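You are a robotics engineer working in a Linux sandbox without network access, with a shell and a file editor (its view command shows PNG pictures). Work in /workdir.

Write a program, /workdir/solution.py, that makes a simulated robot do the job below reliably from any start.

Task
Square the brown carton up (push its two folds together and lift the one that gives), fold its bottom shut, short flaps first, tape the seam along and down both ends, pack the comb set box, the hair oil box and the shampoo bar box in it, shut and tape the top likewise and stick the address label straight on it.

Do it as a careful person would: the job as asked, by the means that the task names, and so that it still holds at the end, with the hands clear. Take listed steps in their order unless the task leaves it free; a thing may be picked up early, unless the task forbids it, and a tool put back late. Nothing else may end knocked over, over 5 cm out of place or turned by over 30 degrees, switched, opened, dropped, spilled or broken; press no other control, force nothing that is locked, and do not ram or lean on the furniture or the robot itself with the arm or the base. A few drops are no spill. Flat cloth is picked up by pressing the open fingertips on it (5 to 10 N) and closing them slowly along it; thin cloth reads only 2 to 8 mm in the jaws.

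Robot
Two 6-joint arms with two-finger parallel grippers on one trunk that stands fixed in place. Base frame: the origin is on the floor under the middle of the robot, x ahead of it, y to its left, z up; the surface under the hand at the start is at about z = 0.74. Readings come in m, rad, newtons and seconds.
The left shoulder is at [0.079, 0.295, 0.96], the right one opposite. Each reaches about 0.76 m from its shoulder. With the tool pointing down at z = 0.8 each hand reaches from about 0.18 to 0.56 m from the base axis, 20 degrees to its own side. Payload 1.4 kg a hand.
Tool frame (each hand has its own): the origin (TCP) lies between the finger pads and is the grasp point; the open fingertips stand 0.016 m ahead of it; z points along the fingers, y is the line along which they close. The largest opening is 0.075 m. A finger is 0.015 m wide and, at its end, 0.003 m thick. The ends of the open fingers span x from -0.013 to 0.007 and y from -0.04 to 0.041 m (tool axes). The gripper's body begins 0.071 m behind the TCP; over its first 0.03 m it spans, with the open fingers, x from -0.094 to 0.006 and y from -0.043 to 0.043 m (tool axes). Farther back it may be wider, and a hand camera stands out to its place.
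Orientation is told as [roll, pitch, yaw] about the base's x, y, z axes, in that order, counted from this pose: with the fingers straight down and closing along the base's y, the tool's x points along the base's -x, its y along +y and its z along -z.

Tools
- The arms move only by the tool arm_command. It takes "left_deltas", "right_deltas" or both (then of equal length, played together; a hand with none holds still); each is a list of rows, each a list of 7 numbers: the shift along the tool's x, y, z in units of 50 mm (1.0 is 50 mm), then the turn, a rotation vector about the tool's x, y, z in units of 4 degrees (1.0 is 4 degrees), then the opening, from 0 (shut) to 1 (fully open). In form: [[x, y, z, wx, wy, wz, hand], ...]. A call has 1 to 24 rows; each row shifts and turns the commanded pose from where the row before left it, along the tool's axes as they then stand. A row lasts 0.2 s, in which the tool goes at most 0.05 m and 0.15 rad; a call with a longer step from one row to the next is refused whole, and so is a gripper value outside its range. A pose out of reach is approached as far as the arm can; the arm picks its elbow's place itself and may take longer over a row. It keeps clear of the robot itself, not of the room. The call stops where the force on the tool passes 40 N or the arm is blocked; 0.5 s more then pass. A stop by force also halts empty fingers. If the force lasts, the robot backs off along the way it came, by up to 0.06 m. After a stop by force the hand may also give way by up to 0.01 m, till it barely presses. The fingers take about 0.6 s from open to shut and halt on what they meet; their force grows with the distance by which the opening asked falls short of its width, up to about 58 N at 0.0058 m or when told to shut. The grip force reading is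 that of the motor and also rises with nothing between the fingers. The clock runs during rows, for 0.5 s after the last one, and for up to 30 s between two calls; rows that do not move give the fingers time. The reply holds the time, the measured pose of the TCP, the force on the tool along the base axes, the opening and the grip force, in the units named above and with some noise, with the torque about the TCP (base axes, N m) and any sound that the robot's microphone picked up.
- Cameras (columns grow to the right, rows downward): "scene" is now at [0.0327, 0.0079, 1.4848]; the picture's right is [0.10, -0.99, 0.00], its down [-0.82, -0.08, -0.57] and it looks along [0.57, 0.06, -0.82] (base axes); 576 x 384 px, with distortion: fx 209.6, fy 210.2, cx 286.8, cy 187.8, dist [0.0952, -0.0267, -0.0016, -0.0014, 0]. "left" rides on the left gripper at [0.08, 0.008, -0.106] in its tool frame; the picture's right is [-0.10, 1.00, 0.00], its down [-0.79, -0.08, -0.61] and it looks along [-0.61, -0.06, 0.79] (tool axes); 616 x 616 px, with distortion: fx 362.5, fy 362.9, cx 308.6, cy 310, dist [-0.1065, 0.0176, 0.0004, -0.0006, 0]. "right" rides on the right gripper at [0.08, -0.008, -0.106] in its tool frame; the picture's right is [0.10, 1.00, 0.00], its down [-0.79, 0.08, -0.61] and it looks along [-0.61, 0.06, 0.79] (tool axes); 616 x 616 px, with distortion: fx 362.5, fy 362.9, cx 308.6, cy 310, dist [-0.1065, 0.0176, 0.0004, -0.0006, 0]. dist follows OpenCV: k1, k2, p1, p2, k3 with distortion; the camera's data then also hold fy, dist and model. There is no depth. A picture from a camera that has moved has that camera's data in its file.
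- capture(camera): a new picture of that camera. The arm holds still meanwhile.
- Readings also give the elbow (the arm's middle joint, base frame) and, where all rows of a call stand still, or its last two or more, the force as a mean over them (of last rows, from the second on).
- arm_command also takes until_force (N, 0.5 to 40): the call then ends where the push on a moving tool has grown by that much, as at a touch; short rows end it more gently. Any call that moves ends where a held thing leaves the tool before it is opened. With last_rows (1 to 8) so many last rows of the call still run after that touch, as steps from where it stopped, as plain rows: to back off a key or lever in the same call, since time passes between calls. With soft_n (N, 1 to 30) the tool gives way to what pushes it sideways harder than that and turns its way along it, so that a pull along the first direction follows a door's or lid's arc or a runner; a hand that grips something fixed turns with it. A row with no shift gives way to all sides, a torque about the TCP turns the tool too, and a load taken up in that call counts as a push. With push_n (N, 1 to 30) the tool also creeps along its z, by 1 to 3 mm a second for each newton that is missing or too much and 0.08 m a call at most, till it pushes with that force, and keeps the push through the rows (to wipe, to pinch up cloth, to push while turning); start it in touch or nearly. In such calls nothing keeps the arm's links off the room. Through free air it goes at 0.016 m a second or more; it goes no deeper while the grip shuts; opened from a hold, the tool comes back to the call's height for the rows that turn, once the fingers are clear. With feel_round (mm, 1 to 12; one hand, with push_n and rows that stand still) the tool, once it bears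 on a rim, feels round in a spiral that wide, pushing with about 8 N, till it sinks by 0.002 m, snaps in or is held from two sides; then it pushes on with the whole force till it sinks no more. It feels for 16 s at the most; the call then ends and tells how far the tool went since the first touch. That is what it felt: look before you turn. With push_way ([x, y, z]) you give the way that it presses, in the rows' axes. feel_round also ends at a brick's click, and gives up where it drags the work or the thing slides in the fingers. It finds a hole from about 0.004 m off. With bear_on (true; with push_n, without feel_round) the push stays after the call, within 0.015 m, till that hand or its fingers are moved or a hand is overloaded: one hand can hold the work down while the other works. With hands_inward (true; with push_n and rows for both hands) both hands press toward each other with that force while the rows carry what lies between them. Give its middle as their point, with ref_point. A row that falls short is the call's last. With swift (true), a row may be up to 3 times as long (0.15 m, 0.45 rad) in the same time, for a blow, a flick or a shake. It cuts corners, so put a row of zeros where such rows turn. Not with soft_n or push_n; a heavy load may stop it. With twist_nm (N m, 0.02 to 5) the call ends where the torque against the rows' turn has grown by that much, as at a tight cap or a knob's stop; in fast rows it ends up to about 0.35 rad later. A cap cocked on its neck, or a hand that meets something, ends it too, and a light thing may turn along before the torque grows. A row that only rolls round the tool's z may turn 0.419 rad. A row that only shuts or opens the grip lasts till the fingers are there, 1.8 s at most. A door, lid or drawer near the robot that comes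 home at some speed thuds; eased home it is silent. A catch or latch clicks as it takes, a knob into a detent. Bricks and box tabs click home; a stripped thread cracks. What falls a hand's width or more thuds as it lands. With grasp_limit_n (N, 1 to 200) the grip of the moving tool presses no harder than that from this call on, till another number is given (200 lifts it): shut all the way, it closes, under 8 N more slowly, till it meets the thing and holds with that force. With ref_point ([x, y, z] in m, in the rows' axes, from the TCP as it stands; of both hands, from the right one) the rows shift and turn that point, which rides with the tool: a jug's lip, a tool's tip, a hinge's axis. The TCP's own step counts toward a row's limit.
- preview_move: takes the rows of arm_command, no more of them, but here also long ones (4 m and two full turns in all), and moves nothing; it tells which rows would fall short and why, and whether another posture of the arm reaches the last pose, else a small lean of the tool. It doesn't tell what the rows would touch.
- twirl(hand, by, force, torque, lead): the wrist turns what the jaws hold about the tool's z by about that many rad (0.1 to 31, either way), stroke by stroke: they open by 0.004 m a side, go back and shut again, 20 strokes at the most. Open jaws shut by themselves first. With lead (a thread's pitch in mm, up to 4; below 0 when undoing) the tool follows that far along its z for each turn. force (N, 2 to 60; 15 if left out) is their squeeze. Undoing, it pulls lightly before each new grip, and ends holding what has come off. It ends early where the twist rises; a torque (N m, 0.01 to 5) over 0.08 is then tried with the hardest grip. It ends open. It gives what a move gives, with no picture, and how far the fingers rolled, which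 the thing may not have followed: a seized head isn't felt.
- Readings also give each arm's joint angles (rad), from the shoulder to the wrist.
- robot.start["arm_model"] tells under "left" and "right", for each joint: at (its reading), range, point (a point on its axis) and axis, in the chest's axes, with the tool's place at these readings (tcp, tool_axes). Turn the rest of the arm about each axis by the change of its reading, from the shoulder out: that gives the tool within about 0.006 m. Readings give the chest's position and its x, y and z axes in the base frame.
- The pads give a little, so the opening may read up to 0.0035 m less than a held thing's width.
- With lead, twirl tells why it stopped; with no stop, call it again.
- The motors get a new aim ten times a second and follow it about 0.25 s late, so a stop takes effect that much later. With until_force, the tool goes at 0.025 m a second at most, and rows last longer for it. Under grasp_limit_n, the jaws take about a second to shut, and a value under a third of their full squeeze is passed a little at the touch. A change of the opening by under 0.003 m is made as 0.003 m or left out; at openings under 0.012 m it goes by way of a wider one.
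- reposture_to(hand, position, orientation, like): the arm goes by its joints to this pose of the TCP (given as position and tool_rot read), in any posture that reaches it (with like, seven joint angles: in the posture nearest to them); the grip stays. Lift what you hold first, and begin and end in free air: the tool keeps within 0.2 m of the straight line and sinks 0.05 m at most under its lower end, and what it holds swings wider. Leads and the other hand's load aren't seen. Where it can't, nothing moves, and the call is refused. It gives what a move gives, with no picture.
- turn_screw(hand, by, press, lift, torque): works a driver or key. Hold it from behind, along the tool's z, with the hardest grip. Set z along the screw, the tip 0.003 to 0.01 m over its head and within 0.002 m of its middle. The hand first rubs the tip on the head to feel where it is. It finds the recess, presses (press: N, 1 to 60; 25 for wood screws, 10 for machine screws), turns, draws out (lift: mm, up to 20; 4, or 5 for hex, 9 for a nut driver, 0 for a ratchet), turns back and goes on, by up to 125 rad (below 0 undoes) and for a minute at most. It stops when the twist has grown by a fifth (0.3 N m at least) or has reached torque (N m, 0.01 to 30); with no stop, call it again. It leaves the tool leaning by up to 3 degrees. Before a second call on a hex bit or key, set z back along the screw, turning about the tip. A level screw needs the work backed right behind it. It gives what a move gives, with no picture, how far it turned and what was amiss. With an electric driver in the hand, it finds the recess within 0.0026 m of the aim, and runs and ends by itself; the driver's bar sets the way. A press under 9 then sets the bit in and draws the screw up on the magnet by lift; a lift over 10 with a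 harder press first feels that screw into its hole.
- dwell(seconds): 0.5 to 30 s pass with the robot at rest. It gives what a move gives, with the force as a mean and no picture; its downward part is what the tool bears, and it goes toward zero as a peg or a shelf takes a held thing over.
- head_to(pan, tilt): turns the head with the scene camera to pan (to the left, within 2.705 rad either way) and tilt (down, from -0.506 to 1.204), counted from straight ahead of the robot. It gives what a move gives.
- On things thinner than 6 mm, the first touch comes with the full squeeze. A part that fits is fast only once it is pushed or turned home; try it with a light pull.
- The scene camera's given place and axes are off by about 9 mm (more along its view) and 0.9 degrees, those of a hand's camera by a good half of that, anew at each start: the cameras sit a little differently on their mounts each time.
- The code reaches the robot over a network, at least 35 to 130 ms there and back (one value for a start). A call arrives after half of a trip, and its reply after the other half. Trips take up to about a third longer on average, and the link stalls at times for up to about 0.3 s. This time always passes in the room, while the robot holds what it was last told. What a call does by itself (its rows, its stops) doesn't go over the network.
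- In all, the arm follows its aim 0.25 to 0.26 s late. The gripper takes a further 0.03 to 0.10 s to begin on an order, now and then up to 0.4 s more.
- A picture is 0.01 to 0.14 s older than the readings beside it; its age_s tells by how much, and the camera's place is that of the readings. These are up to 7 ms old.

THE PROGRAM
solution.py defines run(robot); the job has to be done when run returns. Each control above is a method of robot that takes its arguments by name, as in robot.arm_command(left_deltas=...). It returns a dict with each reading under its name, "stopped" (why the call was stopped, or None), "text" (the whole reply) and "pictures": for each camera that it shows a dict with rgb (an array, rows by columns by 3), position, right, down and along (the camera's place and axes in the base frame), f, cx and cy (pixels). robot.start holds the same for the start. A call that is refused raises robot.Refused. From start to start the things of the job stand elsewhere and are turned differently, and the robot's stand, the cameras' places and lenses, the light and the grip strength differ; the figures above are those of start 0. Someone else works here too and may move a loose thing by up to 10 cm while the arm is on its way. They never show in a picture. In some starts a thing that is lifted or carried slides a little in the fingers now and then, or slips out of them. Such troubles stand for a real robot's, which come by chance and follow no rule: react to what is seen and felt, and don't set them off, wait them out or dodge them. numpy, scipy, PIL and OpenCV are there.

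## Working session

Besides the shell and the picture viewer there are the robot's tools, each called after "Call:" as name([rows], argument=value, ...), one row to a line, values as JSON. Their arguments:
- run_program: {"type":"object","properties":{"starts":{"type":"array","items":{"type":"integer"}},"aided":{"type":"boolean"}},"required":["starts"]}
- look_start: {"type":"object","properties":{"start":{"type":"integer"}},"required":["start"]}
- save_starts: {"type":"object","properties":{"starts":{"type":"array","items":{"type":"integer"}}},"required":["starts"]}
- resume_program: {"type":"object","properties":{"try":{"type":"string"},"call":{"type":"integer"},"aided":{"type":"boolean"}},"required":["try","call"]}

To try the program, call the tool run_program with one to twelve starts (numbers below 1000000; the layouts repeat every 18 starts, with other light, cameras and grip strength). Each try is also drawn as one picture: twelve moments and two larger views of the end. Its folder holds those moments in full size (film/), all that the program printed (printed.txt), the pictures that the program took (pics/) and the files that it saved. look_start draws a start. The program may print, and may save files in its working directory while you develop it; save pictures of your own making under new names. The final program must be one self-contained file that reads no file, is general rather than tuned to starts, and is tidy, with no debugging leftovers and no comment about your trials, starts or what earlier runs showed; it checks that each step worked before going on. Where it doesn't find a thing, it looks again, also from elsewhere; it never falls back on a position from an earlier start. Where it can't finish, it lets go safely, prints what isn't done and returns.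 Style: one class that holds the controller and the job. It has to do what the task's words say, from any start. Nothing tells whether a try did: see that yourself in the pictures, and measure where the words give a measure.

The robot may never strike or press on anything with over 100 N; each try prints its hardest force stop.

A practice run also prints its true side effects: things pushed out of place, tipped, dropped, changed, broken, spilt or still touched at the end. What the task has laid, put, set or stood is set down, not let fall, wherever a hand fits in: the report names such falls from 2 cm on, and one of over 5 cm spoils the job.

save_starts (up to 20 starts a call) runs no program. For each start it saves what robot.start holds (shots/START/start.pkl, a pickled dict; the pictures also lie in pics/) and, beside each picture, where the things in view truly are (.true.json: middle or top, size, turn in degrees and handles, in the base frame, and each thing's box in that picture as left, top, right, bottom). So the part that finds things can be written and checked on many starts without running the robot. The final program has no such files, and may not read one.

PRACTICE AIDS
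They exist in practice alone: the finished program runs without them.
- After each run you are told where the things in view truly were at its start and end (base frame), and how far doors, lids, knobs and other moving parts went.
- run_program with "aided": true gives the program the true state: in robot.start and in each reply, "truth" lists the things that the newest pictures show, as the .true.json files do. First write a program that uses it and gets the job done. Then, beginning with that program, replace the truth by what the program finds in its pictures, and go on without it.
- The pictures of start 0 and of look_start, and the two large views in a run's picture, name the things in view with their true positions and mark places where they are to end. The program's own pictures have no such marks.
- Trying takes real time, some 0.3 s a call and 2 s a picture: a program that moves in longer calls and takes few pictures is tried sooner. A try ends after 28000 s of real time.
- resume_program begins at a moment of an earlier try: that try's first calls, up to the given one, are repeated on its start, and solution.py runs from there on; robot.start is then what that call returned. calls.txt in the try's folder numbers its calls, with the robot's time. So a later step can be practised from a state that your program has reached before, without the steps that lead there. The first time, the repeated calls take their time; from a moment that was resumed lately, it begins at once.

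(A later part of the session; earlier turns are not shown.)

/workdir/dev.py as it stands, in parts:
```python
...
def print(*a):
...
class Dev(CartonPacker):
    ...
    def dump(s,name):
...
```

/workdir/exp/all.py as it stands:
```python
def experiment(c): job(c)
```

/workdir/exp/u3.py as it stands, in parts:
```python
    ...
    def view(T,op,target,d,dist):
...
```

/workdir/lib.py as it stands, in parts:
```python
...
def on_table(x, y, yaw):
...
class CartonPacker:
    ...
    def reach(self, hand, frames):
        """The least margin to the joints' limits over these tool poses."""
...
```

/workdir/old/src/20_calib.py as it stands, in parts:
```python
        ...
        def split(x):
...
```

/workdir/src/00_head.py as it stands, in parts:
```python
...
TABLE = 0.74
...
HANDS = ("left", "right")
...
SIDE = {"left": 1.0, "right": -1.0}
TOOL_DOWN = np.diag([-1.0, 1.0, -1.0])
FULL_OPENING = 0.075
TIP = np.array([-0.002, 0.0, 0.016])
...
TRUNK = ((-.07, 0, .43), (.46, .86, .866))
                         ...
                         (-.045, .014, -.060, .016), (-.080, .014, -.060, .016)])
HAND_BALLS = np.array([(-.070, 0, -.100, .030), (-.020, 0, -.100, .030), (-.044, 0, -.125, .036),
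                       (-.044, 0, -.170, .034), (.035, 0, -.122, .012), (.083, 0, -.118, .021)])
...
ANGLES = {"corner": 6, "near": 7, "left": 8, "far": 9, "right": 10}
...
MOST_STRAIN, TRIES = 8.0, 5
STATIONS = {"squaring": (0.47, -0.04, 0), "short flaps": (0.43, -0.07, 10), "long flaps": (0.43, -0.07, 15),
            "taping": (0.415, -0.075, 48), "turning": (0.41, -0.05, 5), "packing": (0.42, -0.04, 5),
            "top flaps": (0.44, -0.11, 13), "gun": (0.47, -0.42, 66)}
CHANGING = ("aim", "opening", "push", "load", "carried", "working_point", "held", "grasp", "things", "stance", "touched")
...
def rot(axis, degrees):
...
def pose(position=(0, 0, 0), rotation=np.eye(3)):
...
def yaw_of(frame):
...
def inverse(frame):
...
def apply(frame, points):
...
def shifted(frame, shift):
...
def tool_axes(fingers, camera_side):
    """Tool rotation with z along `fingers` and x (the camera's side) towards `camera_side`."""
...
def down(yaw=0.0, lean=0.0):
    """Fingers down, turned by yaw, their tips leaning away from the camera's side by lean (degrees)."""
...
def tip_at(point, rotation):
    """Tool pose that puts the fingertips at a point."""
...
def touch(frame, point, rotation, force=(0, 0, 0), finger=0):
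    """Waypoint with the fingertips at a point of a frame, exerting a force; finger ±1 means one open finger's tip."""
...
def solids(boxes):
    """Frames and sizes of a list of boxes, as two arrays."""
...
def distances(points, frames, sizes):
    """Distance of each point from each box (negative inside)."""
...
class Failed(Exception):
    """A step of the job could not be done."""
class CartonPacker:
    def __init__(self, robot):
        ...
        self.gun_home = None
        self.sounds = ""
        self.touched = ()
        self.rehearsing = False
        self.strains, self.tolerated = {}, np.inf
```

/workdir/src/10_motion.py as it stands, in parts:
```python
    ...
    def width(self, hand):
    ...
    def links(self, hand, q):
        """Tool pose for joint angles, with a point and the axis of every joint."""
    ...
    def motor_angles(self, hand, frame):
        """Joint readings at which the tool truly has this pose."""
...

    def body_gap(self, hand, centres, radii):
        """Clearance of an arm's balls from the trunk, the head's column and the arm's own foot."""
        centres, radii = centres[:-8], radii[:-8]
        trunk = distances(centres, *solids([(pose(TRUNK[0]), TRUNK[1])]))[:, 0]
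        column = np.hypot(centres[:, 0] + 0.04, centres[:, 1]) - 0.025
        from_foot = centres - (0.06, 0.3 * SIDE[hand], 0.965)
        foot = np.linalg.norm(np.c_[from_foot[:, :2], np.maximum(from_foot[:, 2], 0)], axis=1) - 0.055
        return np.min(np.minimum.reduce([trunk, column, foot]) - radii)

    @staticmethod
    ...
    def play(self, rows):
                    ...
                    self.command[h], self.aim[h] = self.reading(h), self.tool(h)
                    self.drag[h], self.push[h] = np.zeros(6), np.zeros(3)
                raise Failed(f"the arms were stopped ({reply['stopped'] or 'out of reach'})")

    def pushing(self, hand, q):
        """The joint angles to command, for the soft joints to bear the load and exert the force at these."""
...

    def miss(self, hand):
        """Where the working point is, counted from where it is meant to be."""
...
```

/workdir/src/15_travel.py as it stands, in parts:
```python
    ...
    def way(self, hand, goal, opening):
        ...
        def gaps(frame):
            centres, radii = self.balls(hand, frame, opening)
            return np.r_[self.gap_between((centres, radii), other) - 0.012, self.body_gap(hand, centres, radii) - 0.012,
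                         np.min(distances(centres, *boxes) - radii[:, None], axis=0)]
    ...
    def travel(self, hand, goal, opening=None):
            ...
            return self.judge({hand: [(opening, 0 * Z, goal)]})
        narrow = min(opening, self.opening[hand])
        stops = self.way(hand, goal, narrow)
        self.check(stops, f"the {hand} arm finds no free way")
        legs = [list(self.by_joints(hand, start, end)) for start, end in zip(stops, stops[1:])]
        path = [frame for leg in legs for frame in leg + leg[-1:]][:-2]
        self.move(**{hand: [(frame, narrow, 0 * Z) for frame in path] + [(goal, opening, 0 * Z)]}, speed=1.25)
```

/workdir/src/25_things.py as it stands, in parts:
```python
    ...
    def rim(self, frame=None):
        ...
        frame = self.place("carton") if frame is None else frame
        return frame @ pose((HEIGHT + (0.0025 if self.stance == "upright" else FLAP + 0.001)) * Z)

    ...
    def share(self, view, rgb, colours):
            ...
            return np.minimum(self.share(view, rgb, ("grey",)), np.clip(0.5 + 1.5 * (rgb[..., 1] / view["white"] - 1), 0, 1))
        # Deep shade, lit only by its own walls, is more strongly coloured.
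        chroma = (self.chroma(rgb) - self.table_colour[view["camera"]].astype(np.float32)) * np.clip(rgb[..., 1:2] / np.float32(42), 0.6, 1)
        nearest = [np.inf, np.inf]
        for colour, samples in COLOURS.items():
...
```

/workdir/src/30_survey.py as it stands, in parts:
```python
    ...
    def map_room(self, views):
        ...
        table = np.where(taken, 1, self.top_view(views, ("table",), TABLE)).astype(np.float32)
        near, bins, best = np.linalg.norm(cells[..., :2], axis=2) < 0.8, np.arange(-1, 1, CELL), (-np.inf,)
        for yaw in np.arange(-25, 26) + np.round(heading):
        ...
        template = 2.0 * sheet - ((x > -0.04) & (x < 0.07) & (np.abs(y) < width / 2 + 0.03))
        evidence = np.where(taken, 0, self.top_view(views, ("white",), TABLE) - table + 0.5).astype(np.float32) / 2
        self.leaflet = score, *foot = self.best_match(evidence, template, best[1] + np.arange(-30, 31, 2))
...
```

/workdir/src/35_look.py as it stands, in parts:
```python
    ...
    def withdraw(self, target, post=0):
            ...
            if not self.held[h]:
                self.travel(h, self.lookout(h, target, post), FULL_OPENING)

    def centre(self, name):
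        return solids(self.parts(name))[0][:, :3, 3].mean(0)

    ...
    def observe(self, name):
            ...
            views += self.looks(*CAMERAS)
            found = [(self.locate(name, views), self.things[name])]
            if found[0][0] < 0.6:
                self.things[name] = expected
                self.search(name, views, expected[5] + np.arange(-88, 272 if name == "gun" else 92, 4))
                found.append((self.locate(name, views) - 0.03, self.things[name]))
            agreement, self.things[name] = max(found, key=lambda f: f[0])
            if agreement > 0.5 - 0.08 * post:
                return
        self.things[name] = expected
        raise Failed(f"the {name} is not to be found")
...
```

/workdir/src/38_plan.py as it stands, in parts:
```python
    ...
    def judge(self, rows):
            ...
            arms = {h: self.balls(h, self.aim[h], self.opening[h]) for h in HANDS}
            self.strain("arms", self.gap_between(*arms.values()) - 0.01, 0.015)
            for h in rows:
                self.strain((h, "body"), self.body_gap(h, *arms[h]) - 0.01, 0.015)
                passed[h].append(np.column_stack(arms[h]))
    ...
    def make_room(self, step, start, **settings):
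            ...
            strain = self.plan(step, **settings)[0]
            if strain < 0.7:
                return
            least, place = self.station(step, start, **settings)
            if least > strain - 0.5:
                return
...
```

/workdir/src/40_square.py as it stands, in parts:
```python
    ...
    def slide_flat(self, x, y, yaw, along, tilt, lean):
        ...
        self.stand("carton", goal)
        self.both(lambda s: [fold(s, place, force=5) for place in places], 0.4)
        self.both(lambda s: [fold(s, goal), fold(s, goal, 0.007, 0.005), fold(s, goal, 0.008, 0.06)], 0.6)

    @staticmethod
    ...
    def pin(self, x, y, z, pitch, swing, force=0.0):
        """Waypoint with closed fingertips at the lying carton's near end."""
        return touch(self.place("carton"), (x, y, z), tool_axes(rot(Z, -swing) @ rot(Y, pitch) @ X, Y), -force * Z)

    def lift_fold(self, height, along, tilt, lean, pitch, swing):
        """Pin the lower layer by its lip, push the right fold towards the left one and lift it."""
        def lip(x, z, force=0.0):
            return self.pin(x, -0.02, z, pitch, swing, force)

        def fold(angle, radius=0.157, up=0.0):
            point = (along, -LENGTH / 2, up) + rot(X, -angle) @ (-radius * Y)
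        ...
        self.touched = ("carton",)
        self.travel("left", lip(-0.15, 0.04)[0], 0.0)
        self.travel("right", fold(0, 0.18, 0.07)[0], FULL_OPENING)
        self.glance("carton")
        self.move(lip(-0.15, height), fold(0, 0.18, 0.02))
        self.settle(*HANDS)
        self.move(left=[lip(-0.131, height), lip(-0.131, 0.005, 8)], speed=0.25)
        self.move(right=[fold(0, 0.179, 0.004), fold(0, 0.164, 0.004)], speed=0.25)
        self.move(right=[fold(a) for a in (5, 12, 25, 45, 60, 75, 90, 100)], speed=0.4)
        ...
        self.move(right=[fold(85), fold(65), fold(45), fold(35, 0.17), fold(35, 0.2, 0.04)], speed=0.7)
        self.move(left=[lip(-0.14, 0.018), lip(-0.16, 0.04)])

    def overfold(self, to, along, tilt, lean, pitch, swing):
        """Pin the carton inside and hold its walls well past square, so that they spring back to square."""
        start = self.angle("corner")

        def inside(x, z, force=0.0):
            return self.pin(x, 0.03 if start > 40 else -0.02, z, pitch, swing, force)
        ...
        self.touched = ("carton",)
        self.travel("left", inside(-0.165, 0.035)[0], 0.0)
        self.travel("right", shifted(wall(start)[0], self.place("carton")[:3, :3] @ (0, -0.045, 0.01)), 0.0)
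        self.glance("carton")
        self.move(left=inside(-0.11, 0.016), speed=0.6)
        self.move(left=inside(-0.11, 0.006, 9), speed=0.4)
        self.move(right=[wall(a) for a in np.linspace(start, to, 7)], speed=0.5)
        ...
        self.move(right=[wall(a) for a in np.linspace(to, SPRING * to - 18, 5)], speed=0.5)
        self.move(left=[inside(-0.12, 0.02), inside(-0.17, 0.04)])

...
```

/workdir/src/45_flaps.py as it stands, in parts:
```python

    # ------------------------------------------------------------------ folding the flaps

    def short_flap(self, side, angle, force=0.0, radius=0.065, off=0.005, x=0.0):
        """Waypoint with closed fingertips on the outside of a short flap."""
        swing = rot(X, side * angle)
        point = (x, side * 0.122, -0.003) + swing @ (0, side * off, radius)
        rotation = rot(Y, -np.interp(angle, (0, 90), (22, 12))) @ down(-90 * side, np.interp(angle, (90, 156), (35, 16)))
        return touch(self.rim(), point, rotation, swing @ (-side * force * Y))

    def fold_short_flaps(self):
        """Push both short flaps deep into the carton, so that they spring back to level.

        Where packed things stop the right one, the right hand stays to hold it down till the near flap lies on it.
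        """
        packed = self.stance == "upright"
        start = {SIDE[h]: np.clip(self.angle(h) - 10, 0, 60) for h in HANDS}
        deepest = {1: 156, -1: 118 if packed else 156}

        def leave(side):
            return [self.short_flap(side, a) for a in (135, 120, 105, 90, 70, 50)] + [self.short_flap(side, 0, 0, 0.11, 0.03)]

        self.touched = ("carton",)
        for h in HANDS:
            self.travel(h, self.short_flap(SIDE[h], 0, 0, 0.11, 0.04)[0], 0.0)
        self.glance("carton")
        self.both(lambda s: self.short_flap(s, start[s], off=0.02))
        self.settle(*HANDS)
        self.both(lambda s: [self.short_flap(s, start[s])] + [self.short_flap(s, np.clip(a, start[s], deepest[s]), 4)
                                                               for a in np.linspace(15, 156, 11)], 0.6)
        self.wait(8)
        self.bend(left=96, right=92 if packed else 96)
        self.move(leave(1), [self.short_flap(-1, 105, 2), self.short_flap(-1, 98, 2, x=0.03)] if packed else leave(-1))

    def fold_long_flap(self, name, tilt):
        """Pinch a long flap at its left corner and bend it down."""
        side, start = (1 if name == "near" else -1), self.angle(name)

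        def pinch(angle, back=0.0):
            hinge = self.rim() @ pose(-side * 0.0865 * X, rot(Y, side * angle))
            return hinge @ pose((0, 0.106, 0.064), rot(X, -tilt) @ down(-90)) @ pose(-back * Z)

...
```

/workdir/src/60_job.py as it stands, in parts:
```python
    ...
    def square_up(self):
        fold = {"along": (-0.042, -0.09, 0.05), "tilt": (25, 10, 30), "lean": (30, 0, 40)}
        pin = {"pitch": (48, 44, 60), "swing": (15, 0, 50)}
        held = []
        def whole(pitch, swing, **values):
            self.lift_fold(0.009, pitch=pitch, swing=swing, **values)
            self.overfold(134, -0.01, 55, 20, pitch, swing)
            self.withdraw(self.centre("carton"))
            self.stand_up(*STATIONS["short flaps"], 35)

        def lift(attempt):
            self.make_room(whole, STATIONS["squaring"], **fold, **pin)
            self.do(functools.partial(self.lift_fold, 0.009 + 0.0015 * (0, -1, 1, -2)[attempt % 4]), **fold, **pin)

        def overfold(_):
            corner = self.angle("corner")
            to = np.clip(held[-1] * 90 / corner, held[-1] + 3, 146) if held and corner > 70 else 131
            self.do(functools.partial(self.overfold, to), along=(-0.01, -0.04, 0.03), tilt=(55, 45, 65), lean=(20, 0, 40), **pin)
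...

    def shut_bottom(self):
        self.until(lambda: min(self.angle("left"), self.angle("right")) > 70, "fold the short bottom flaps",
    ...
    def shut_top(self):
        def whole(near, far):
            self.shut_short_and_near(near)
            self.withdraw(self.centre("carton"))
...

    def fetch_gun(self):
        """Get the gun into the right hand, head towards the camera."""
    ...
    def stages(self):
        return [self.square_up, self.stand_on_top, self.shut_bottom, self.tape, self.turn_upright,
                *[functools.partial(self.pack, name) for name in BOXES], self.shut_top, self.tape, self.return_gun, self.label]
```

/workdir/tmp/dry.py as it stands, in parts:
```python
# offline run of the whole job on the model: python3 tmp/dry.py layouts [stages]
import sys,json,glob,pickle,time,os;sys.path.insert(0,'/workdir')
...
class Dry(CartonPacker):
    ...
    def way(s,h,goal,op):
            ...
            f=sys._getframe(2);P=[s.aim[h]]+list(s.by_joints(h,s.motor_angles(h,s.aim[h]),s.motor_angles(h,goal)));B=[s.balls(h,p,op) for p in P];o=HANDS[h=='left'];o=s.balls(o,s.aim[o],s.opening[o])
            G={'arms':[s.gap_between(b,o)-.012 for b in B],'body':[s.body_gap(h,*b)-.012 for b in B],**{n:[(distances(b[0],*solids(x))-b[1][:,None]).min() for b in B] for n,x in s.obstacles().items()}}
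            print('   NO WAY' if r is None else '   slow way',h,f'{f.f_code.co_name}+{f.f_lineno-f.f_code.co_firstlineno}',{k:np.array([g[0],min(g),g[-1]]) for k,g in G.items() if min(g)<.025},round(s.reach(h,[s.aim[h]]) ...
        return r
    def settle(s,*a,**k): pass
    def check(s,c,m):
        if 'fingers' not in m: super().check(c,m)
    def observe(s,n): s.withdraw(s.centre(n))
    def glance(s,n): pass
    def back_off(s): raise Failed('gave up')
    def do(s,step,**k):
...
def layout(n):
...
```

View /workdir/tmp/m.png

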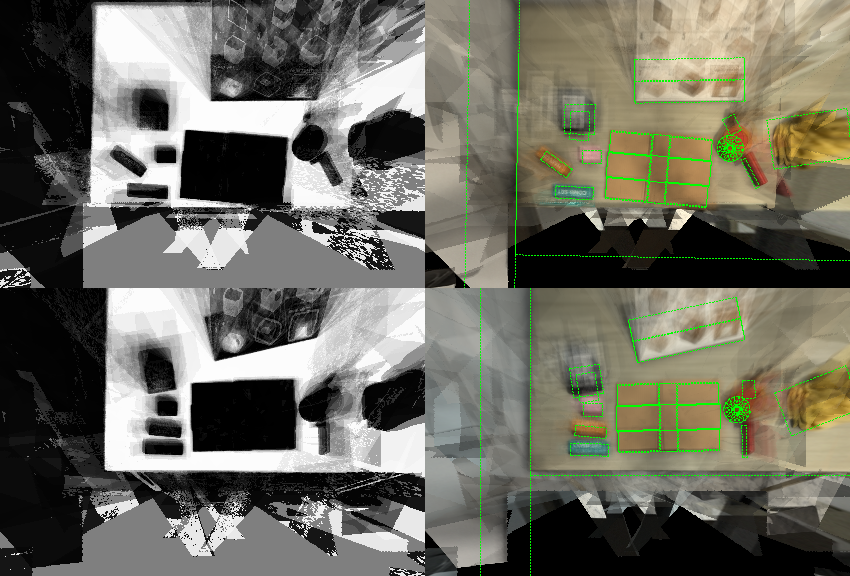

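```bash
cd /workdir && python3 - <<'E'
import sys;sys.path.insert(0,'tmp')
from sub import sub
sub('src/25_things.py','''        # Deep shade, lit only by its own walls, is more strongly coloured.
        chroma = (self.chroma(rgb) - self.table_colour[view["camera"]].astype(np.float32)) * np.clip(rgb[..., 1:2] / np.float32(42), 0.6, 1)
''','''        chroma = self.chroma(rgb) - self.table_colour[view["camera"]].astype(np.float32)
        if colours == ("brown",):
            # The carton's dark inside, lit by its own walls, is more strongly coloured.
            chroma *= np.clip(rgb[..., 1:2] / np.float32(42), 0.6, 1)
''')
sub('src/30_survey.py','''        near, bins, best =''','''        table[(cells[..., 0] < 0.17) & (np.abs(cells[..., 1]) < 0.44)] = -0.5
        near, bins, best =''',
'''        evidence = np.where(taken, 0,''','''        taken |= apply(inverse(self.table_corner), cells)[..., 0] < 0.15
        evidence = np.where(taken, 0,''')
sub('src/00_head.py','(-.070, 0, -.100, .030), (-.020, 0, -.100, .030)','(-.062, 0, -.104, .038), (-.026, 0, -.104, .038)',
'''        self.sounds = ""
''','''        self.sounds = ""
        self.spot = None
        self.creased = set()
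        self.leeway, self.astray = 0.012, set()
''')
sub('src/10_motion.py','''                    self.drag[h], self.push[h] = np.zeros(6), np.zeros(3)
''','''                    self.drag[h], self.push[h] = np.zeros(6), np.zeros(3)
                self.astray = set() if reply["stopped"] else self.astray | set(rows)
                self.leeway += 0.003 * ("would meet" in reply["text"])
''',
'''    def miss(self, hand):''','''    def commanded(self, hand, frame):
        """The pose that the robot takes itself to be told, for the tool to have this one."""
        return self.links(hand, self.pushing(hand, self.motor_angles(hand, frame)))[0]

    def follow(self, hand, path, slack, complaint, speed=1.0):
        """Lead a hand through waypoints, as long as it keeps up with them."""
        for waypoint in path:
            self.move(**{hand: waypoint}, speed=speed)
            self.check(np.linalg.norm(self.miss(hand)) < slack, complaint)

    def miss(self, hand):''',
'''    def body_gap(self, hand, centres, radii):
        """Clearance of an arm's balls from the trunk, the head's column and the arm's own foot."""
        centres, radii = centres[:-8], radii[:-8]
        trunk = distances(centres, *solids([(pose(TRUNK[0]), TRUNK[1])]))[:, 0]
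        column = np.hypot(centres[:, 0] + 0.04, centres[:, 1]) - 0.025
        from_foot = centres - (0.06, 0.3 * SIDE[hand], 0.965)
        foot = np.linalg.norm(np.c_[from_foot[:, :2], np.maximum(from_foot[:, 2], 0)], axis=1) - 0.055
        return np.min(np.minimum.reduce([trunk, column, foot]) - radii)
''','''    def body_gap(self, hand, frame, arm):
        """Spare room between an arm's balls and the trunk, the head's column and the arm's own foot.

        The robot also minds that room itself, at the pose that it takes itself to have.
        """
        def gap(centres, radii):
            trunk = distances(centres, *solids([(pose(TRUNK[0]), TRUNK[1])]))[:, 0]
            column = np.hypot(centres[:, 0] + 0.04, centres[:, 1]) - 0.025
            from_foot = centres - (0.06, 0.3 * SIDE[hand], 0.965)
            foot = np.linalg.norm(np.c_[from_foot[:, :2], np.maximum(from_foot[:, 2], 0)], axis=1) - 0.055
            return np.min((np.minimum.reduce([trunk, column, foot]) - radii)[:-8])

        if gap(*arm) > 0.06:
            return gap(*arm) - self.leeway
        return min(gap(*arm), gap(*self.balls(hand, self.commanded(hand, frame), self.opening[hand], False)) - self.leeway)
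''')
sub('src/15_travel.py','''self.gap_between((centres, radii), other) - 0.012, self.body_gap(hand, centres, radii) - 0.012,''',
'''self.gap_between((centres, radii), other) - self.leeway, self.body_gap(hand, frame, (centres, radii)),''',
'''        narrow = min(opening, self.opening[hand])
        stops = self.way(hand, goal, narrow)
        self.check(stops, f"the {hand} arm finds no free way")
        legs = [list(self.by_joints(hand, start, end)) for start, end in zip(stops, stops[1:])]
        path = [frame for leg in legs for frame in leg + leg[-1:]][:-2]
        self.move(**{hand: [(frame, narrow, 0 * Z) for frame in path] + [(goal, opening, 0 * Z)]}, speed=1.25)
''','''        for tries_left in range(0 if self.held[hand] else 2, -1, -1):
            narrow = min(opening, self.opening[hand])
            stops = self.way(hand, goal, narrow)
            self.check(stops, f"the {hand} arm finds no free way")
            legs = [list(self.by_joints(hand, start, end)) for start, end in zip(stops, stops[1:])]
            path = [frame for leg in legs for frame in leg + leg[-1:]][:-2]
            try:
                return self.move(**{hand: [(frame, narrow, 0 * Z) for frame in path] + [(goal, opening, 0 * Z)]}, speed=1.25)
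            except Failed:
                if not tries_left:
                    raise

    def regain_command(self, hand):
        """A pose out of reach leaves the robot with a command that is not known; tell it the present one outright."""
        frame = self.command[hand]
        with contextlib.suppress(self.robot.Refused):
            self.call("reposture_to", hand=hand, position=frame[:3, 3].tolist(), like=self.state[hand + "_joint angles"],
                      orientation=Rotation.from_matrix(frame[:3, :3] @ TOOL_DOWN).as_euler("xyz").tolist())
            self.astray.discard(hand)
''')
sub('src/38_plan.py','''self.strain("arms", self.gap_between(*arms.values()) - 0.01, 0.015)''','''self.strain("arms", self.gap_between(*arms.values()) - self.leeway + 0.005, 0.015)''',
'self.body_gap(h, *arms[h]) - 0.01, 0.015','self.body_gap(h, self.aim[h], arms[h]), 0.012',
'''            if strain < 0.7:''','''            if strain < 1:''','least > strain - 0.5','least > strain - 0.7')
sub('src/35_look.py','''                self.travel(h, self.lookout(h, target, post), FULL_OPENING)
''','''                self.travel(h, self.lookout(h, target, post), FULL_OPENING)
                if h in self.astray:
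                    self.regain_command(h)
''','''            found = [(self.locate(name, views), self.things[name])]
            if found[0][0] < 0.6:
                self.things[name] = expected
                self.search(name, views, expected[5] + np.arange(-88, 272 if name == "gun" else 92, 4))
                found.append((self.locate(name, views) - 0.03, self.things[name]))
            agreement, self.things[name] = max(found, key=lambda f: f[0])
            if agreement > 0.5 - 0.08 * post:
''','''            found = [(self.locate(name, views), self.things[name])]
            for turns in (np.arange(-32, 33, 4), np.arange(36, 325 if name == "gun" else 145, 4)):
                if found[-1][0] < 0.65:
                    self.things[name] = expected
                    self.search(name, views, expected[5] + turns)
                    found.append((self.locate(name, views) - 0.03, self.things[name]))
            agreement, self.things[name] = max(found, key=lambda f: f[0])
            if agreement > 0.55 - 0.05 * post:
''')
sub('src/40_square.py','''        self.both(lambda s: [fold(s, place, force=5) for place in places], 0.4)
        self.both(lambda s: [fold(s, goal), fold(s, goal, 0.007, 0.005), fold(s, goal, 0.008, 0.06)], 0.6)
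''','''        self.both(lambda s: [fold(s, place, 0, 0.014, 6) for place in [start] + places] + [fold(s, goal, 0, 0.006, 6)], 0.4)
        self.both(lambda s: [fold(s, goal, 0, 0.006), fold(s, goal, 0.007, 0.007), fold(s, goal, 0.008, 0.06)], 0.6)
''',
'''        return touch(self.place("carton"), (x, y, z), tool_axes(rot(Z, -swing) @ rot(Y, pitch) @ X, Y), -force * Z)

    def lift_fold(self, height, along, tilt, lean, pitch, swing):
        """Pin the lower layer by its lip, push the right fold towards the left one and lift it."""
        def lip(x, z, force=0.0):
            return self.pin(x, -0.02, z, pitch, swing, force)

''','''        return touch(self.place("carton"), (x, y, z), tool_axes(rot(Y, pitch) @ rot(Z, -swing) @ X, Y), -force * Z)

    def pin_lip(self, lip):
        """Press on the strip by which the lower layer stands out. Its height is felt against the table's."""
        def press(x):
            self.move(left=lip(x, 0.005, 8), speed=0.25)
            return apply(self.tool("left"), TIP)[2] - TABLE

        table = press(-0.147)
        for x, rise in ((-0.131, 0.0075), (-0.128, 0.009), (-0.125, 0.006), (-0.122, 0.0105)):
            height = 0.01 if self.rehearsing else table + rise
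            self.move(left=[shifted(self.aim["left"], 0.008 * Z), (lip(x - 0.016, height)[0], 0 * Z)], speed=0.5)
            self.settle("left", tolerance=0.0008)
            self.move(left=lip(x, height), speed=0.25)
            if 0.0012 < press(x) - table < 0.0052 or self.rehearsing:
                return
        raise Failed("the lower layer is not under the finger")

    def lift_fold(self, along, tilt, lean, pitch, swing):
        """Pin the lower layer, push the right fold towards the left one and lift it."""
        def lip(x, z, force=0.0):
            return self.pin(x, -0.02, z, pitch, swing, force)

''',
'''        self.travel("left", lip(-0.15, 0.04)[0], 0.0)''','''        self.travel("left", lip(-0.147, 0.04)[0], 0.0)''',
'''        self.move(lip(-0.15, height), fold(0, 0.18, 0.02))
        self.settle(*HANDS)
        self.move(left=[lip(-0.131, height), lip(-0.131, 0.005, 8)], speed=0.25)
''','''        self.move(lip(-0.147, 0.012), fold(0, 0.18, 0.02))
        self.settle(*HANDS)
        self.pin_lip(lip)
''','''[lip(-0.14, 0.018), lip(-0.16, 0.04)]''','''[lip(-0.14, 0.018), lip(-0.147, 0.04)]''',
'''        start = self.angle("corner")

        def inside''','''        start, deep = self.angle("corner"), -0.11 - 0.0012 * (pitch - 48)

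        def inside''',
'''inside(-0.165, 0.035)[0]''','''inside(-0.147, 0.035)[0]''','inside(-0.11, 0.016)','inside(deep, 0.016)','inside(-0.11, 0.006, 9)','inside(deep, 0.006, 9)',
'[inside(-0.12, 0.02), inside(-0.17, 0.04)]','[inside(deep - 0.01, 0.02), inside(-0.15, 0.04)]')
open('src/45_flaps.py','w').write('''
    # ------------------------------------------------------------------ folding the flaps

    def hinge(self, name, angle):
        """Frame on a flap's crease: z runs along the flap as it stands at an angle, x towards its inner side."""
        frame, size = self.parts("carton")[(ANGLES[name] - ANGLES["near"]) * (2 if self.stance == "upright" else 3)]
        return frame @ pose(size[2] / 2 * Z, rot(Y, angle))

    def on_flap(self, name, angle, rotation, force, along, radius, off):
        """Waypoint with closed fingertips on the outside of a flap; the rotation is in the carton's axes."""
        hinge = self.hinge(name, angle)
        return tip_at(apply(hinge, (-off, along, radius)), self.place("carton")[:3, :3] @ rotation), force * hinge[:3, 0]

    def bend_flap(self, name, to, along, tilt):
        """Pinch a flap and bend it in, bearing down so that the carton stays put. A new crease is stiff."""
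        hand, side, start = "right" if name == "right" else "left", 1 if name in ("near", "right") else -1, self.angle(name)

        def pinch(angle, back=0.0):
            return self.hinge(name, angle) @ pose((0, side * along, 0.063), rot(X, -side * tilt) @ down(-90 * side)) @ pose(-back * Z)

        self.touched = ("carton",)
        self.travel(hand, pinch(start, 0.05), 0.05)
        self.glance("carton")
        self.settle(hand)
        self.move(**{hand: pinch(start)}, speed=0.6)
        self.settle(hand)
        self.move(**{hand: 0.015})
        self.grip(hand, 0.0, 30)
        self.check(0.001 < self.width(hand) < 0.007, f"the {name} flap is not between the fingers")
        angles = np.linspace(start, to, 7)
        self.follow(hand, [[-5 * Z]] + [[pinch(a) for a in angles[i:i + 2]] for i in (1, 3, 5)], 0.025, f"the {name} flap jams", 0.6)
        self.wait(5 if to > 60 else 1)
        self.bend(**{name: 0.56 * to})
        self.move(**{hand: [pinch(0.75 * to), (pinch(0.57 * to), 0 * Z)]})
        self.grip(hand, 0.03)
        self.move(**{hand: pinch(0.57 * to, 0.06)})

    def shut_near(self, tilt):
        """Push both short flaps deep into the carton, so that they spring back to level, and bend the near flap in.

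        Where packed things stop the right short flap, the right hand holds it down till the near flap lies on it.
        """
        packed = self.stance == "upright"
        deepest = {1: 156, -1: 118 if packed else 156}

        def flap(side, angle, force=0.0, x=0.0, radius=0.065, off=0.005):
            rotation = rot(Y, -np.interp(angle, (0, 90), (22, 12))) @ down(-90 * side, np.interp(angle, (90, 156), (35, 16)))
            return self.on_flap(HANDS[side < 0], angle, rotation, force, side * x, radius, off)

        def leave(side):
            return [flap(side, a) for a in (135, 120, 105, 90, 70, 50)] + [flap(side, 10, 0, 0, 0.1, 0.03)]

        self.touched = ("carton",)
        for h in HANDS:
            self.travel(h, flap(SIDE[h], 10, 0, 0, 0.1, 0.03)[0], 0.0)
        self.glance("carton")
        self.both(lambda s: flap(s, 10, off=0.01))
        self.settle(*HANDS)
        self.both(lambda s: [flap(s, min(a, deepest[s]), min(a / 30, 4)) for a in np.linspace(30, 156, 10)], 0.6)
        self.wait(8)
        self.bend(left=96, right=92 if packed else 96)
        self.move(leave(1), [flap(-1, 105, 2), flap(-1, 98, 2, 0.03)] if packed else leave(-1))
        self.bend_flap("near", 80, 0.106, tilt)
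        if packed:
            self.move(right=[(shifted(self.aim["right"], 0.01 * Z), 0 * Z), shifted(self.aim["right"], (0, -0.02, 0.1))], speed=0.6)

    def shut_far(self, tilt, lean):
        """Bend the far flap in while the right hand presses the near one flat, out of the other hand's way."""
        start = self.angle("near")

        def press(angle, force=0.0, off=0.0):
            return self.on_flap("near", angle, rot(Y, -lean) @ down(90, lean), force, -0.07, 0.055, 0.003 + off)

        self.touched = ("carton",)
        self.travel("right", shifted(press(start, off=0.015)[0], 0.04 * Z), 0.0)
        self.glance("carton")
        self.move(right=press(start, off=0.012))
        self.move(right=[press(a, f) for a, f in zip(np.linspace(start, 90, 5), (0, 2, 4, 5, 6))], speed=0.5)
        self.bend(near=90)
        self.bend_flap("far", 80, 0.106, tilt)
        self.bend(near=50)
        self.move(right=[press(90), press(70), press(48), press(48, off=0.02), shifted(press(48, off=0.02)[0], 0.04 * Z)], speed=0.6)
''')
s=open('src/60_job.py').read()
a=s.index('    def shut_bottom(self):');b=s.index('    def fetch_gun(self):')
s=s[:a]+'''    def shut(self):
        """Fold the four upper flaps in, the short ones first."""
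        start, short = STATIONS[self.stance], {"along": (0, -0.04, 0.02), "tilt": (25, 10, 35)}
        near, far = {"tilt": (76, 68, 85)}, {"tilt": (70, 40, 85), "lean": (15, 10, 28)}

        def whole(along, tilt, near_tilt, far_tilt, lean):
            for step, *values in ((self.bend_flap, "left", 50, along, tilt), (self.bend_flap, "right", 50, along, tilt),
                                  (self.shut_near, near_tilt), (self.shut_far, far_tilt, lean)):
                step(*values)
                self.withdraw(self.centre("carton"))

        def crease(name, _):
            self.work(functools.partial(self.bend_flap, name, 50), start, **short)
            self.creased.add(name)

        self.creased = set()
        self.make_room(whole, start, **short, near_tilt=near["tilt"], far_tilt=far["tilt"], lean=far["lean"])
        for name in HANDS:
            self.until(lambda: name in self.creased, f"bend the {name} flap", functools.partial(crease, name))
        self.until(lambda: min(self.angle("left"), self.angle("right")) > 55 and self.angle("near") > 30, "fold the short flaps",
                   lambda _: self.work(self.shut_near, start, **near))
        self.until(lambda: self.angle("far") > 30, "fold the far flap", lambda _: self.work(self.shut_far, start, **far))

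'''+s[b:]
open('src/60_job.py','w').write(s)
sub('src/60_job.py','self.shut_bottom','self.shut','self.shut_top','self.shut','STATIONS["short flaps"]','STATIONS["upside down"]',
'self.lift_fold(0.009, pitch','self.lift_fold(pitch','def lift(attempt):','def lift(_):',
'functools.partial(self.lift_fold, 0.009 + 0.0015 * (0, -1, 1, -2)[attempt % 4])','self.lift_fold',
'"pitch": (48, 44, 60), "swing": (15, 0, 50)','"pitch": (48, 44, 61), "swing": (10, 0, 35)','else 131','else 133','> 87,','> 86,')
sub('src/00_head.py','''"short flaps": (0.43, -0.07, 10), "long flaps": (0.43, -0.07, 15),''','''"upside down": (0.42, -0.06, 12),''','"top flaps"','"upright"')
sub('tmp/dry.py',"s.body_gap(h,*b)-.012 for b in B","s.body_gap(h,p,b) for p,b in zip(P,B)","    def settle(s,*a,**k): pass\n","    def settle(s,*a,**k): pass\n    def miss(s,h): return 0*Z\n    def tool(s,h): return s.aim[h]\n    def pin_lip(s,lip):\n        with contextlib.suppress(Failed) if not s.rehearsing else contextlib.nullcontext(): super().pin_lip(lip)\n")
E
./build.sh exp/all.py; cat > tmp/t1.py <<'E'
from ob import *
for r in('069_start10','069_start0','069_start3','069_start14'):
    c,V=surveyed(r);c.fixtures={'feeder':c.fixtures['feeder']};c.map_room(V);print('   ',c.table_corner[:2,3],yaw_of(c.table_corner),np.round(c.leaflet,2),list(c.fixtures))
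    pickle.dump({k:getattr(c,k) for k in('things','fixtures','errors','table_corner')},open(f'lay_{r[9:]}.pkl','wb'))
E
cd tmp && OMP_NUM_THREADS=1 python3 t1.py; cd ..; export OMP_NUM_THREADS=1; (python3 -u tmp/dry.py 0,3,14 3 .3 > tmp/d1.txt 2>&1 &  python3 -u tmp/dry.py 10,13,16 3 .3 > tmp/d2.txt 2>&1; wait); cat tmp/d1.txt tmp/d2.txt | cut -c1-230
```

```text
    [0.1765 0.485 ] -1.0 [ 0.52  0.6  -0.21  1.  ] ['feeder', 'table', 'wall', 'leaflet', 'cloth 4']
    [0.264 0.428] 0.0 [ 0.47  0.75 -0.21 12.  ] ['feeder', 'table', 'wall', 'leaflet', 'cloth 4']
    [0.264 0.428] 0.0 [0.37 0.41 0.64 0.  ] ['feeder', 'table', 'wall', 'leaflet', 'cloth 4']
    [0.264 0.432] 0.0 [0.4  0.41 0.64 0.  ] ['feeder', 'table', 'wall', 'leaflet', 'cloth 4']
LAYOUT 0 [ 0.482 -0.039  1.051] gun [ 0.476 -0.408  1.299]
     station whole 0.44 [ 0.499 -0.047 -6.903] carton-gun=0.3@stand+3 12s
   slide [ 0.496 -0.043 -3.834]
     station whole 0.44 [ 0.499 -0.047 -6.903] carton-gun=0.3@stand+3 12s
   overfold(133,) 0.74 {'along': -0.01, 'tilt': 55.0, 'lean': 20.0, 'pitch': 48.0, 'swing': 10.0} carton-feeder=0.4@overfold+19 carton-label=0.3@overfold+19 1s
     station whole 8.78 [0.38  0.01  5.494] left-reach=5.3@follow+3 carton-comb set box=1.6@stand+3 carton-hair oil box=1.6@stand+3 left-carton=0.2@follow+3 16s
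   slide_standing 3.21 {'x': 0.38, 'y': 0.01, 'yaw': 5.0, 'left': 0.0, 'right': 45.0} carton-comb set box=1.6@slide_standing+8 carton-hair oil box=1.6@slide_standing+8 0s
     station whole 8.78 [0.38  0.01  5.494] left-reach=5.3@follow+3 carton-comb set box=1.6@stand+3 carton-hair oil box=1.6@stand+3 left-carton=0.2@follow+3 16s
   slide_standing 1.22 {'x': 0.414, 'y': -0.055, 'yaw': -15.0, 'left': 0.14, 'right': 47.0} carton-comb set box=1.0@slide_standing+8 carton-hair oil box=0.2@slide_standing+8 1s
   slide [ 0.42 -0.06 12.  ]
   99s
LAYOUT 3 [  0.499  -0.045 -14.075] gun [ 0.489 -0.448  9.156]
     station whole 10.30 [ 0.381  0.039 10.155] left-reach=7.9@follow+3 carton-comb set box=1.6@stand+3 left-carton=0.8@follow+3 21s
   slide_standing 1.60 {'x': 0.381, 'y': 0.039, 'yaw': 10.0, 'left': 0.0, 'right': 45.0} carton-comb set box=1.6@slide_standing+8 1s
     station whole 10.30 [ 0.381  0.039 10.155] left-reach=7.9@follow+3 carton-comb set box=1.6@stand+3 left-carton=0.8@follow+3 20s
   slide_standing 1.60 {'x': 0.417, 'y': -0.034, 'yaw': -17.0, 'left': 5.0, 'right': 45.0} carton-comb set box=1.6@slide_standing+8 1s
   slide [ 0.422 -0.062 11.675]
   64s
LAYOUT 14 [  0.485  -0.066 -20.726] gun [ 0.45  -0.461  8.901]
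     station whole 10.57 [0.421 0.037 9.96 ] left-reach=7.4@follow+3 carton-comb set box=1.6@stand+3 carton-hair oil box=1.2@stand+3 left-carton=0.4@follow+3 17s
   slide_standing 2.90 {'x': 0.423, 'y': 0.038, 'yaw': 10.0, 'left': -2.0, 'right': 45.0} carton-comb set box=1.6@slide_standing+8 carton-hair oil box=1.3@slide_standing+8 1s
     station whole 10.57 [0.421 0.037 9.96 ] left-reach=7.4@follow+3 carton-comb set box=1.6@stand+3 carton-hair oil box=1.2@stand+3 left-carton=0.4@follow+3 17s
   slide_standing 3.36 {'x': 0.425, 'y': -0.029, 'yaw': -14.0, 'left': 3.0, 'right': 47.0} carton-comb set box=1.8@slide_standing+8 carton-hair oil box=1.6@slide_standing+8 1s
   slide [ 0.42 -0.06 12.  ]
   65s
LAYOUT 10 [ 0.333 -0.    -5.083] gun [ 0.378 -0.396 26.775]
     station whole 14.96 [ 0.554 -0.02  -3.042] carton-leaflet=14.0@lift_fold+19 carton-feeder=0.6@overfold+19 right-gun=0.3@lift_fold+16 10s
   slide_flat 11.45 {'x': 0.539, 'y': -0.005, 'yaw': -2.0, 'along': 0.042, 'tilt': 10.0, 'lean': 30.0} carton-leaflet=9.1@slide_flat+10 right-gun=1.2@slide_flat+18 left-shampoo bar box=1.1@slide_flat+16 5s
     station whole 14.96 [ 0.554 -0.02  -3.042] carton-leaflet=14.0@lift_fold+19 carton-feeder=0.6@overfold+19 right-gun=0.3@lift_fold+16 10s
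   slide_flat 9.59 {'x': 0.554, 'y': -0.015, 'yaw': -6.0, 'along': -0.006, 'tilt': 10.0, 'lean': 26.0} carton-leaflet=9.5@slide_flat+10 2s
   lift_fold 15.49 {'along': 0.002, 'tilt': 14.0, 'lean': 34.0, 'pitch': 46.0, 'swing': 10.0} carton-leaflet=15.4@lift_fold+19 3s
   overfold(133,) 12.74 {'along': -0.01, 'tilt': 55.0, 'lean': 20.0, 'pitch': 48.0, 'swing': 10.0} carton-leaflet=11.7@overfold+19 carton-label=0.5@overfold+19 carton-feeder=0.5@overfold+19 1s
   stand_up 15.92 {'x': 0.42, 'y': -0.06, 'yaw': 12.0, 'swing': 30.0} carton-leaflet=15.9@stand_up+10 0s
     station whole 7.80 [0.401 0.021 6.333] left-reach=6.6@follow+3 carton-shampoo bar box=0.8@stand+3 right-reach=0.4@follow+3 19s
   slide [0.404 0.011 6.638]
     station whole 7.80 [0.401 0.021 6.333] left-reach=6.6@follow+3 carton-shampoo bar box=0.8@stand+3 right-reach=0.4@follow+3 19s
   slide [0.404 0.011 6.266]
   slide [  0.421  -0.043 -17.773]
   slide [ 0.42 -0.06 12.  ]
   103s
LAYOUT 13 [ 0.301 -0.061 -1.314] gun [ 0.325 -0.432 -1.416]
     station whole 14.98 [  0.532  -0.082 -13.371] carton-leaflet=13.6@stand_up+10 carton-label=0.7@overfold+19 carton-feeder=0.6@overfold+19 12s
   slide_flat 13.00 {'x': 0.517, 'y': -0.081, 'yaw': -12.0, 'along': 0.038, 'tilt': 10.0, 'lean': 21.0} carton-leaflet=7.5@slide_flat+10 right-gun=5.4@slide_flat+18 6s
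     station whole 14.98 [  0.532  -0.082 -13.371] carton-leaflet=13.6@stand_up+10 carton-label=0.7@overfold+19 carton-feeder=0.6@overfold+19 11s
   slide_flat 7.45 {'x': 0.517, 'y': -0.085, 'yaw': -13.0, 'along': 0.004, 'tilt': 15.0, 'lean': 14.0} carton-leaflet=7.5@slide_flat+10 1s
   lift_fold 5.56 {'along': 0.018, 'tilt': 23.0, 'lean': 19.0, 'pitch': 48.0, 'swing': 10.0} carton-leaflet=5.6@lift_fold+19 4s
   overfold(133,) 7.50 {'along': -0.01, 'tilt': 55.0, 'lean': 20.0, 'pitch': 48.0, 'swing': 10.0} carton-leaflet=6.7@overfold+19 carton-label=0.6@overfold+19 carton-feeder=0.2@overfold+19 1s
   stand_up 14.81 {'x': 0.42, 'y': -0.06, 'yaw': 12.0, 'swing': 30.0} carton-leaflet=14.8@stand_up+10 0s
     station whole 15.73 [0.422 0.035 9.616] left-reach=8.0@follow+3 carton-feeder=7.2@stand+3 carton-label=0.3@stand+3 left-carton=0.2@follow+3 14s
   slide_standing 7.46 {'x': 0.427, 'y': 0.032, 'yaw': 9.0, 'left': 0.544, 'right': 44.0} carton-feeder=7.2@slide_standing+8 carton-label=0.3@slide_standing+8 1s
     station whole 15.73 [0.422 0.035 9.616] left-reach=8.0@follow+3 carton-feeder=7.2@stand+3 carton-label=0.3@stand+3 left-carton=0.2@follow+3 14s
   slide_standing 2.67 {'x': 0.43, 'y': -0.033, 'yaw': -20.0, 'left': 5.0, 'right': 43.0} carton-feeder=2.6@slide_standing+8 1s
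   slide [ 0.422 -0.062 11.675]
   94s
LAYOUT 16 [ 0.433 -0.042  8.076] gun [  0.449  -0.447 -10.596]
   slide [  0.488  -0.085 -10.569]
     station whole 11.65 [0.433 0.035 9.883] left-reach=9.0@follow+3 carton-hair oil box=1.1@stand+3 carton-comb set box=0.8@stand+3 left-carton=0.4@follow+3 carton-label=0.2@stand+3 11s
   slide_standing 2.21 {'x': 0.442, 'y': 0.03, 'yaw': 9.0, 'left': 0.646, 'right': 47.0} carton-hair oil box=1.6@slide_standing+8 carton-label=0.3@slide_standing+8 carton-comb set box=0.3@slide_standing+8 1s
     station whole 11.65 [0.433 0.035 9.883] left-reach=9.0@follow+3 carton-hair oil box=1.1@stand+3 carton-comb set box=0.8@stand+3 left-carton=0.4@follow+3 carton-label=0.2@stand+3 11s
   slide_standing 1.76 {'x': 0.41, 'y': -0.055, 'yaw': -14.0, 'left': -2.0, 'right': 46.0} carton-hair oil box=1.6@slide_standing+8 1s
   slide [ 0.42 -0.06 12.  ]
   76s
```

```bash
cd /workdir && cat > tmp/t1.py <<'E'
from dry import *
c=layout(0)
for stance,S in(('upside down',(.42,-.06,12)),('upside down',(.40,-.06,0)),('upright',(.44,-.09,12))):
  c.stance=stance;c.bend(corner=90);c.put('carton',on_table(*S));print(stance,S)
  for name in HANDS:
    side=1 if name=='right' else -1
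    for hand in HANDS:
      for cam in(1,-1):
        out=[]
        for tilt in(10,20,30,40,50):
            def pinch(a,back=0): return c.hinge(name,a)@pose((0,0,.063),rot(X,-side*tilt)@down(-90*side*cam))@pose(-back*Z)
            ms=[c.reach(hand,[pinch(0,.04)])]+[c.reach(hand,[pinch(a)]) for a in(0,25,45)]
            out.append(' '.join(f'{m:5.2f}' for m in ms))
        if max(min(map(float,o.split())) for o in out)>-.25: print(f'  {name} flap {hand[0]} cam{cam:2d}',' |'.join(out))
E
cd tmp && OMP_NUM_THREADS=1 python3 t1.py
```

```text
upside down (0.42, -0.06, 12)
  left flap l cam-1 -0.09 -0.11 -0.34 -1.29 |-0.03 -0.07 -0.12 -0.74 | 0.02 -0.04  0.05 -0.47 | 0.05 -0.03  0.03 -0.22 | 0.06 -0.06 -0.02  0.02
  left flap r cam 1 -1.57 -1.06  0.40  0.80 |-0.41 -0.05  0.69  0.95 | 0.30  0.43  0.94  1.08 | 0.62  0.73  1.18  1.00 | 0.91  0.99  1.12  0.85
  right flap r cam 1  0.01  0.18  0.04 -0.21 | 0.33  0.47  0.36  0.19 | 0.61  0.73  0.66  0.56 | 0.88  1.00  0.96  0.62 | 0.97  0.99  0.97  0.64
upside down (0.4, -0.06, 0)
  left flap l cam 1 -0.01  0.17 -0.74 -2.27 | 0.25  0.40 -0.22 -1.47 | 0.48  0.62  0.13 -0.57 | 0.71  0.84  0.41 -0.09 | 0.92  0.96  0.64  0.33
  left flap r cam 1 -1.75 -1.21  0.52  0.96 |-0.78 -0.37  0.75  1.11 | 0.10  0.27  0.95  1.06 | 0.42  0.55  1.15  0.93 | 0.68  0.81  1.13  0.82
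  left flap r cam-1 -0.22 -0.22 -0.28 -0.24 |-0.16 -0.19 -0.21 -0.15 |-0.14 -0.18 -0.17 -0.08 |-0.14 -0.20 -0.15 -0.04 |-0.16 -0.25 -0.15 -0.02
  right flap l cam-1 -2.70 -2.16 -0.05  0.00 |-1.80 -1.39 -0.00  0.06 |-0.96 -0.66  0.03  0.11 |-0.19 -0.00  0.04  0.13 | 0.03 -0.04  0.03  0.13
  right flap r cam 1  0.11  0.27 -0.02 -0.42 | 0.35  0.50  0.23 -0.10 | 0.58  0.72  0.48  0.19 | 0.81  0.95  0.74  0.52 | 0.89  0.88  0.76  0.48
upright (0.44, -0.09, 12)
  left flap l cam-1 -0.07 -0.09 -0.19 -1.82 |-0.02 -0.05  0.05 -1.04 | 0.02 -0.03  0.05 -0.52 | 0.05 -0.03  0.03 -0.14 | 0.05 -0.06 -0.03  0.06
  left flap r cam 1 -0.08  0.17  0.69  0.81 | 0.41  0.53  0.97  0.90 | 0.72  0.81  1.24  1.01 | 1.00  1.09  1.08  0.87 | 1.01  1.05  0.91  0.73
  right flap r cam 1  0.36  0.49  0.42  0.23 | 0.65  0.77  0.72  0.60 | 0.93  1.04  1.02  0.67 | 0.98  1.00  1.03  0.67 | 0.74  0.80  0.83  0.71
```

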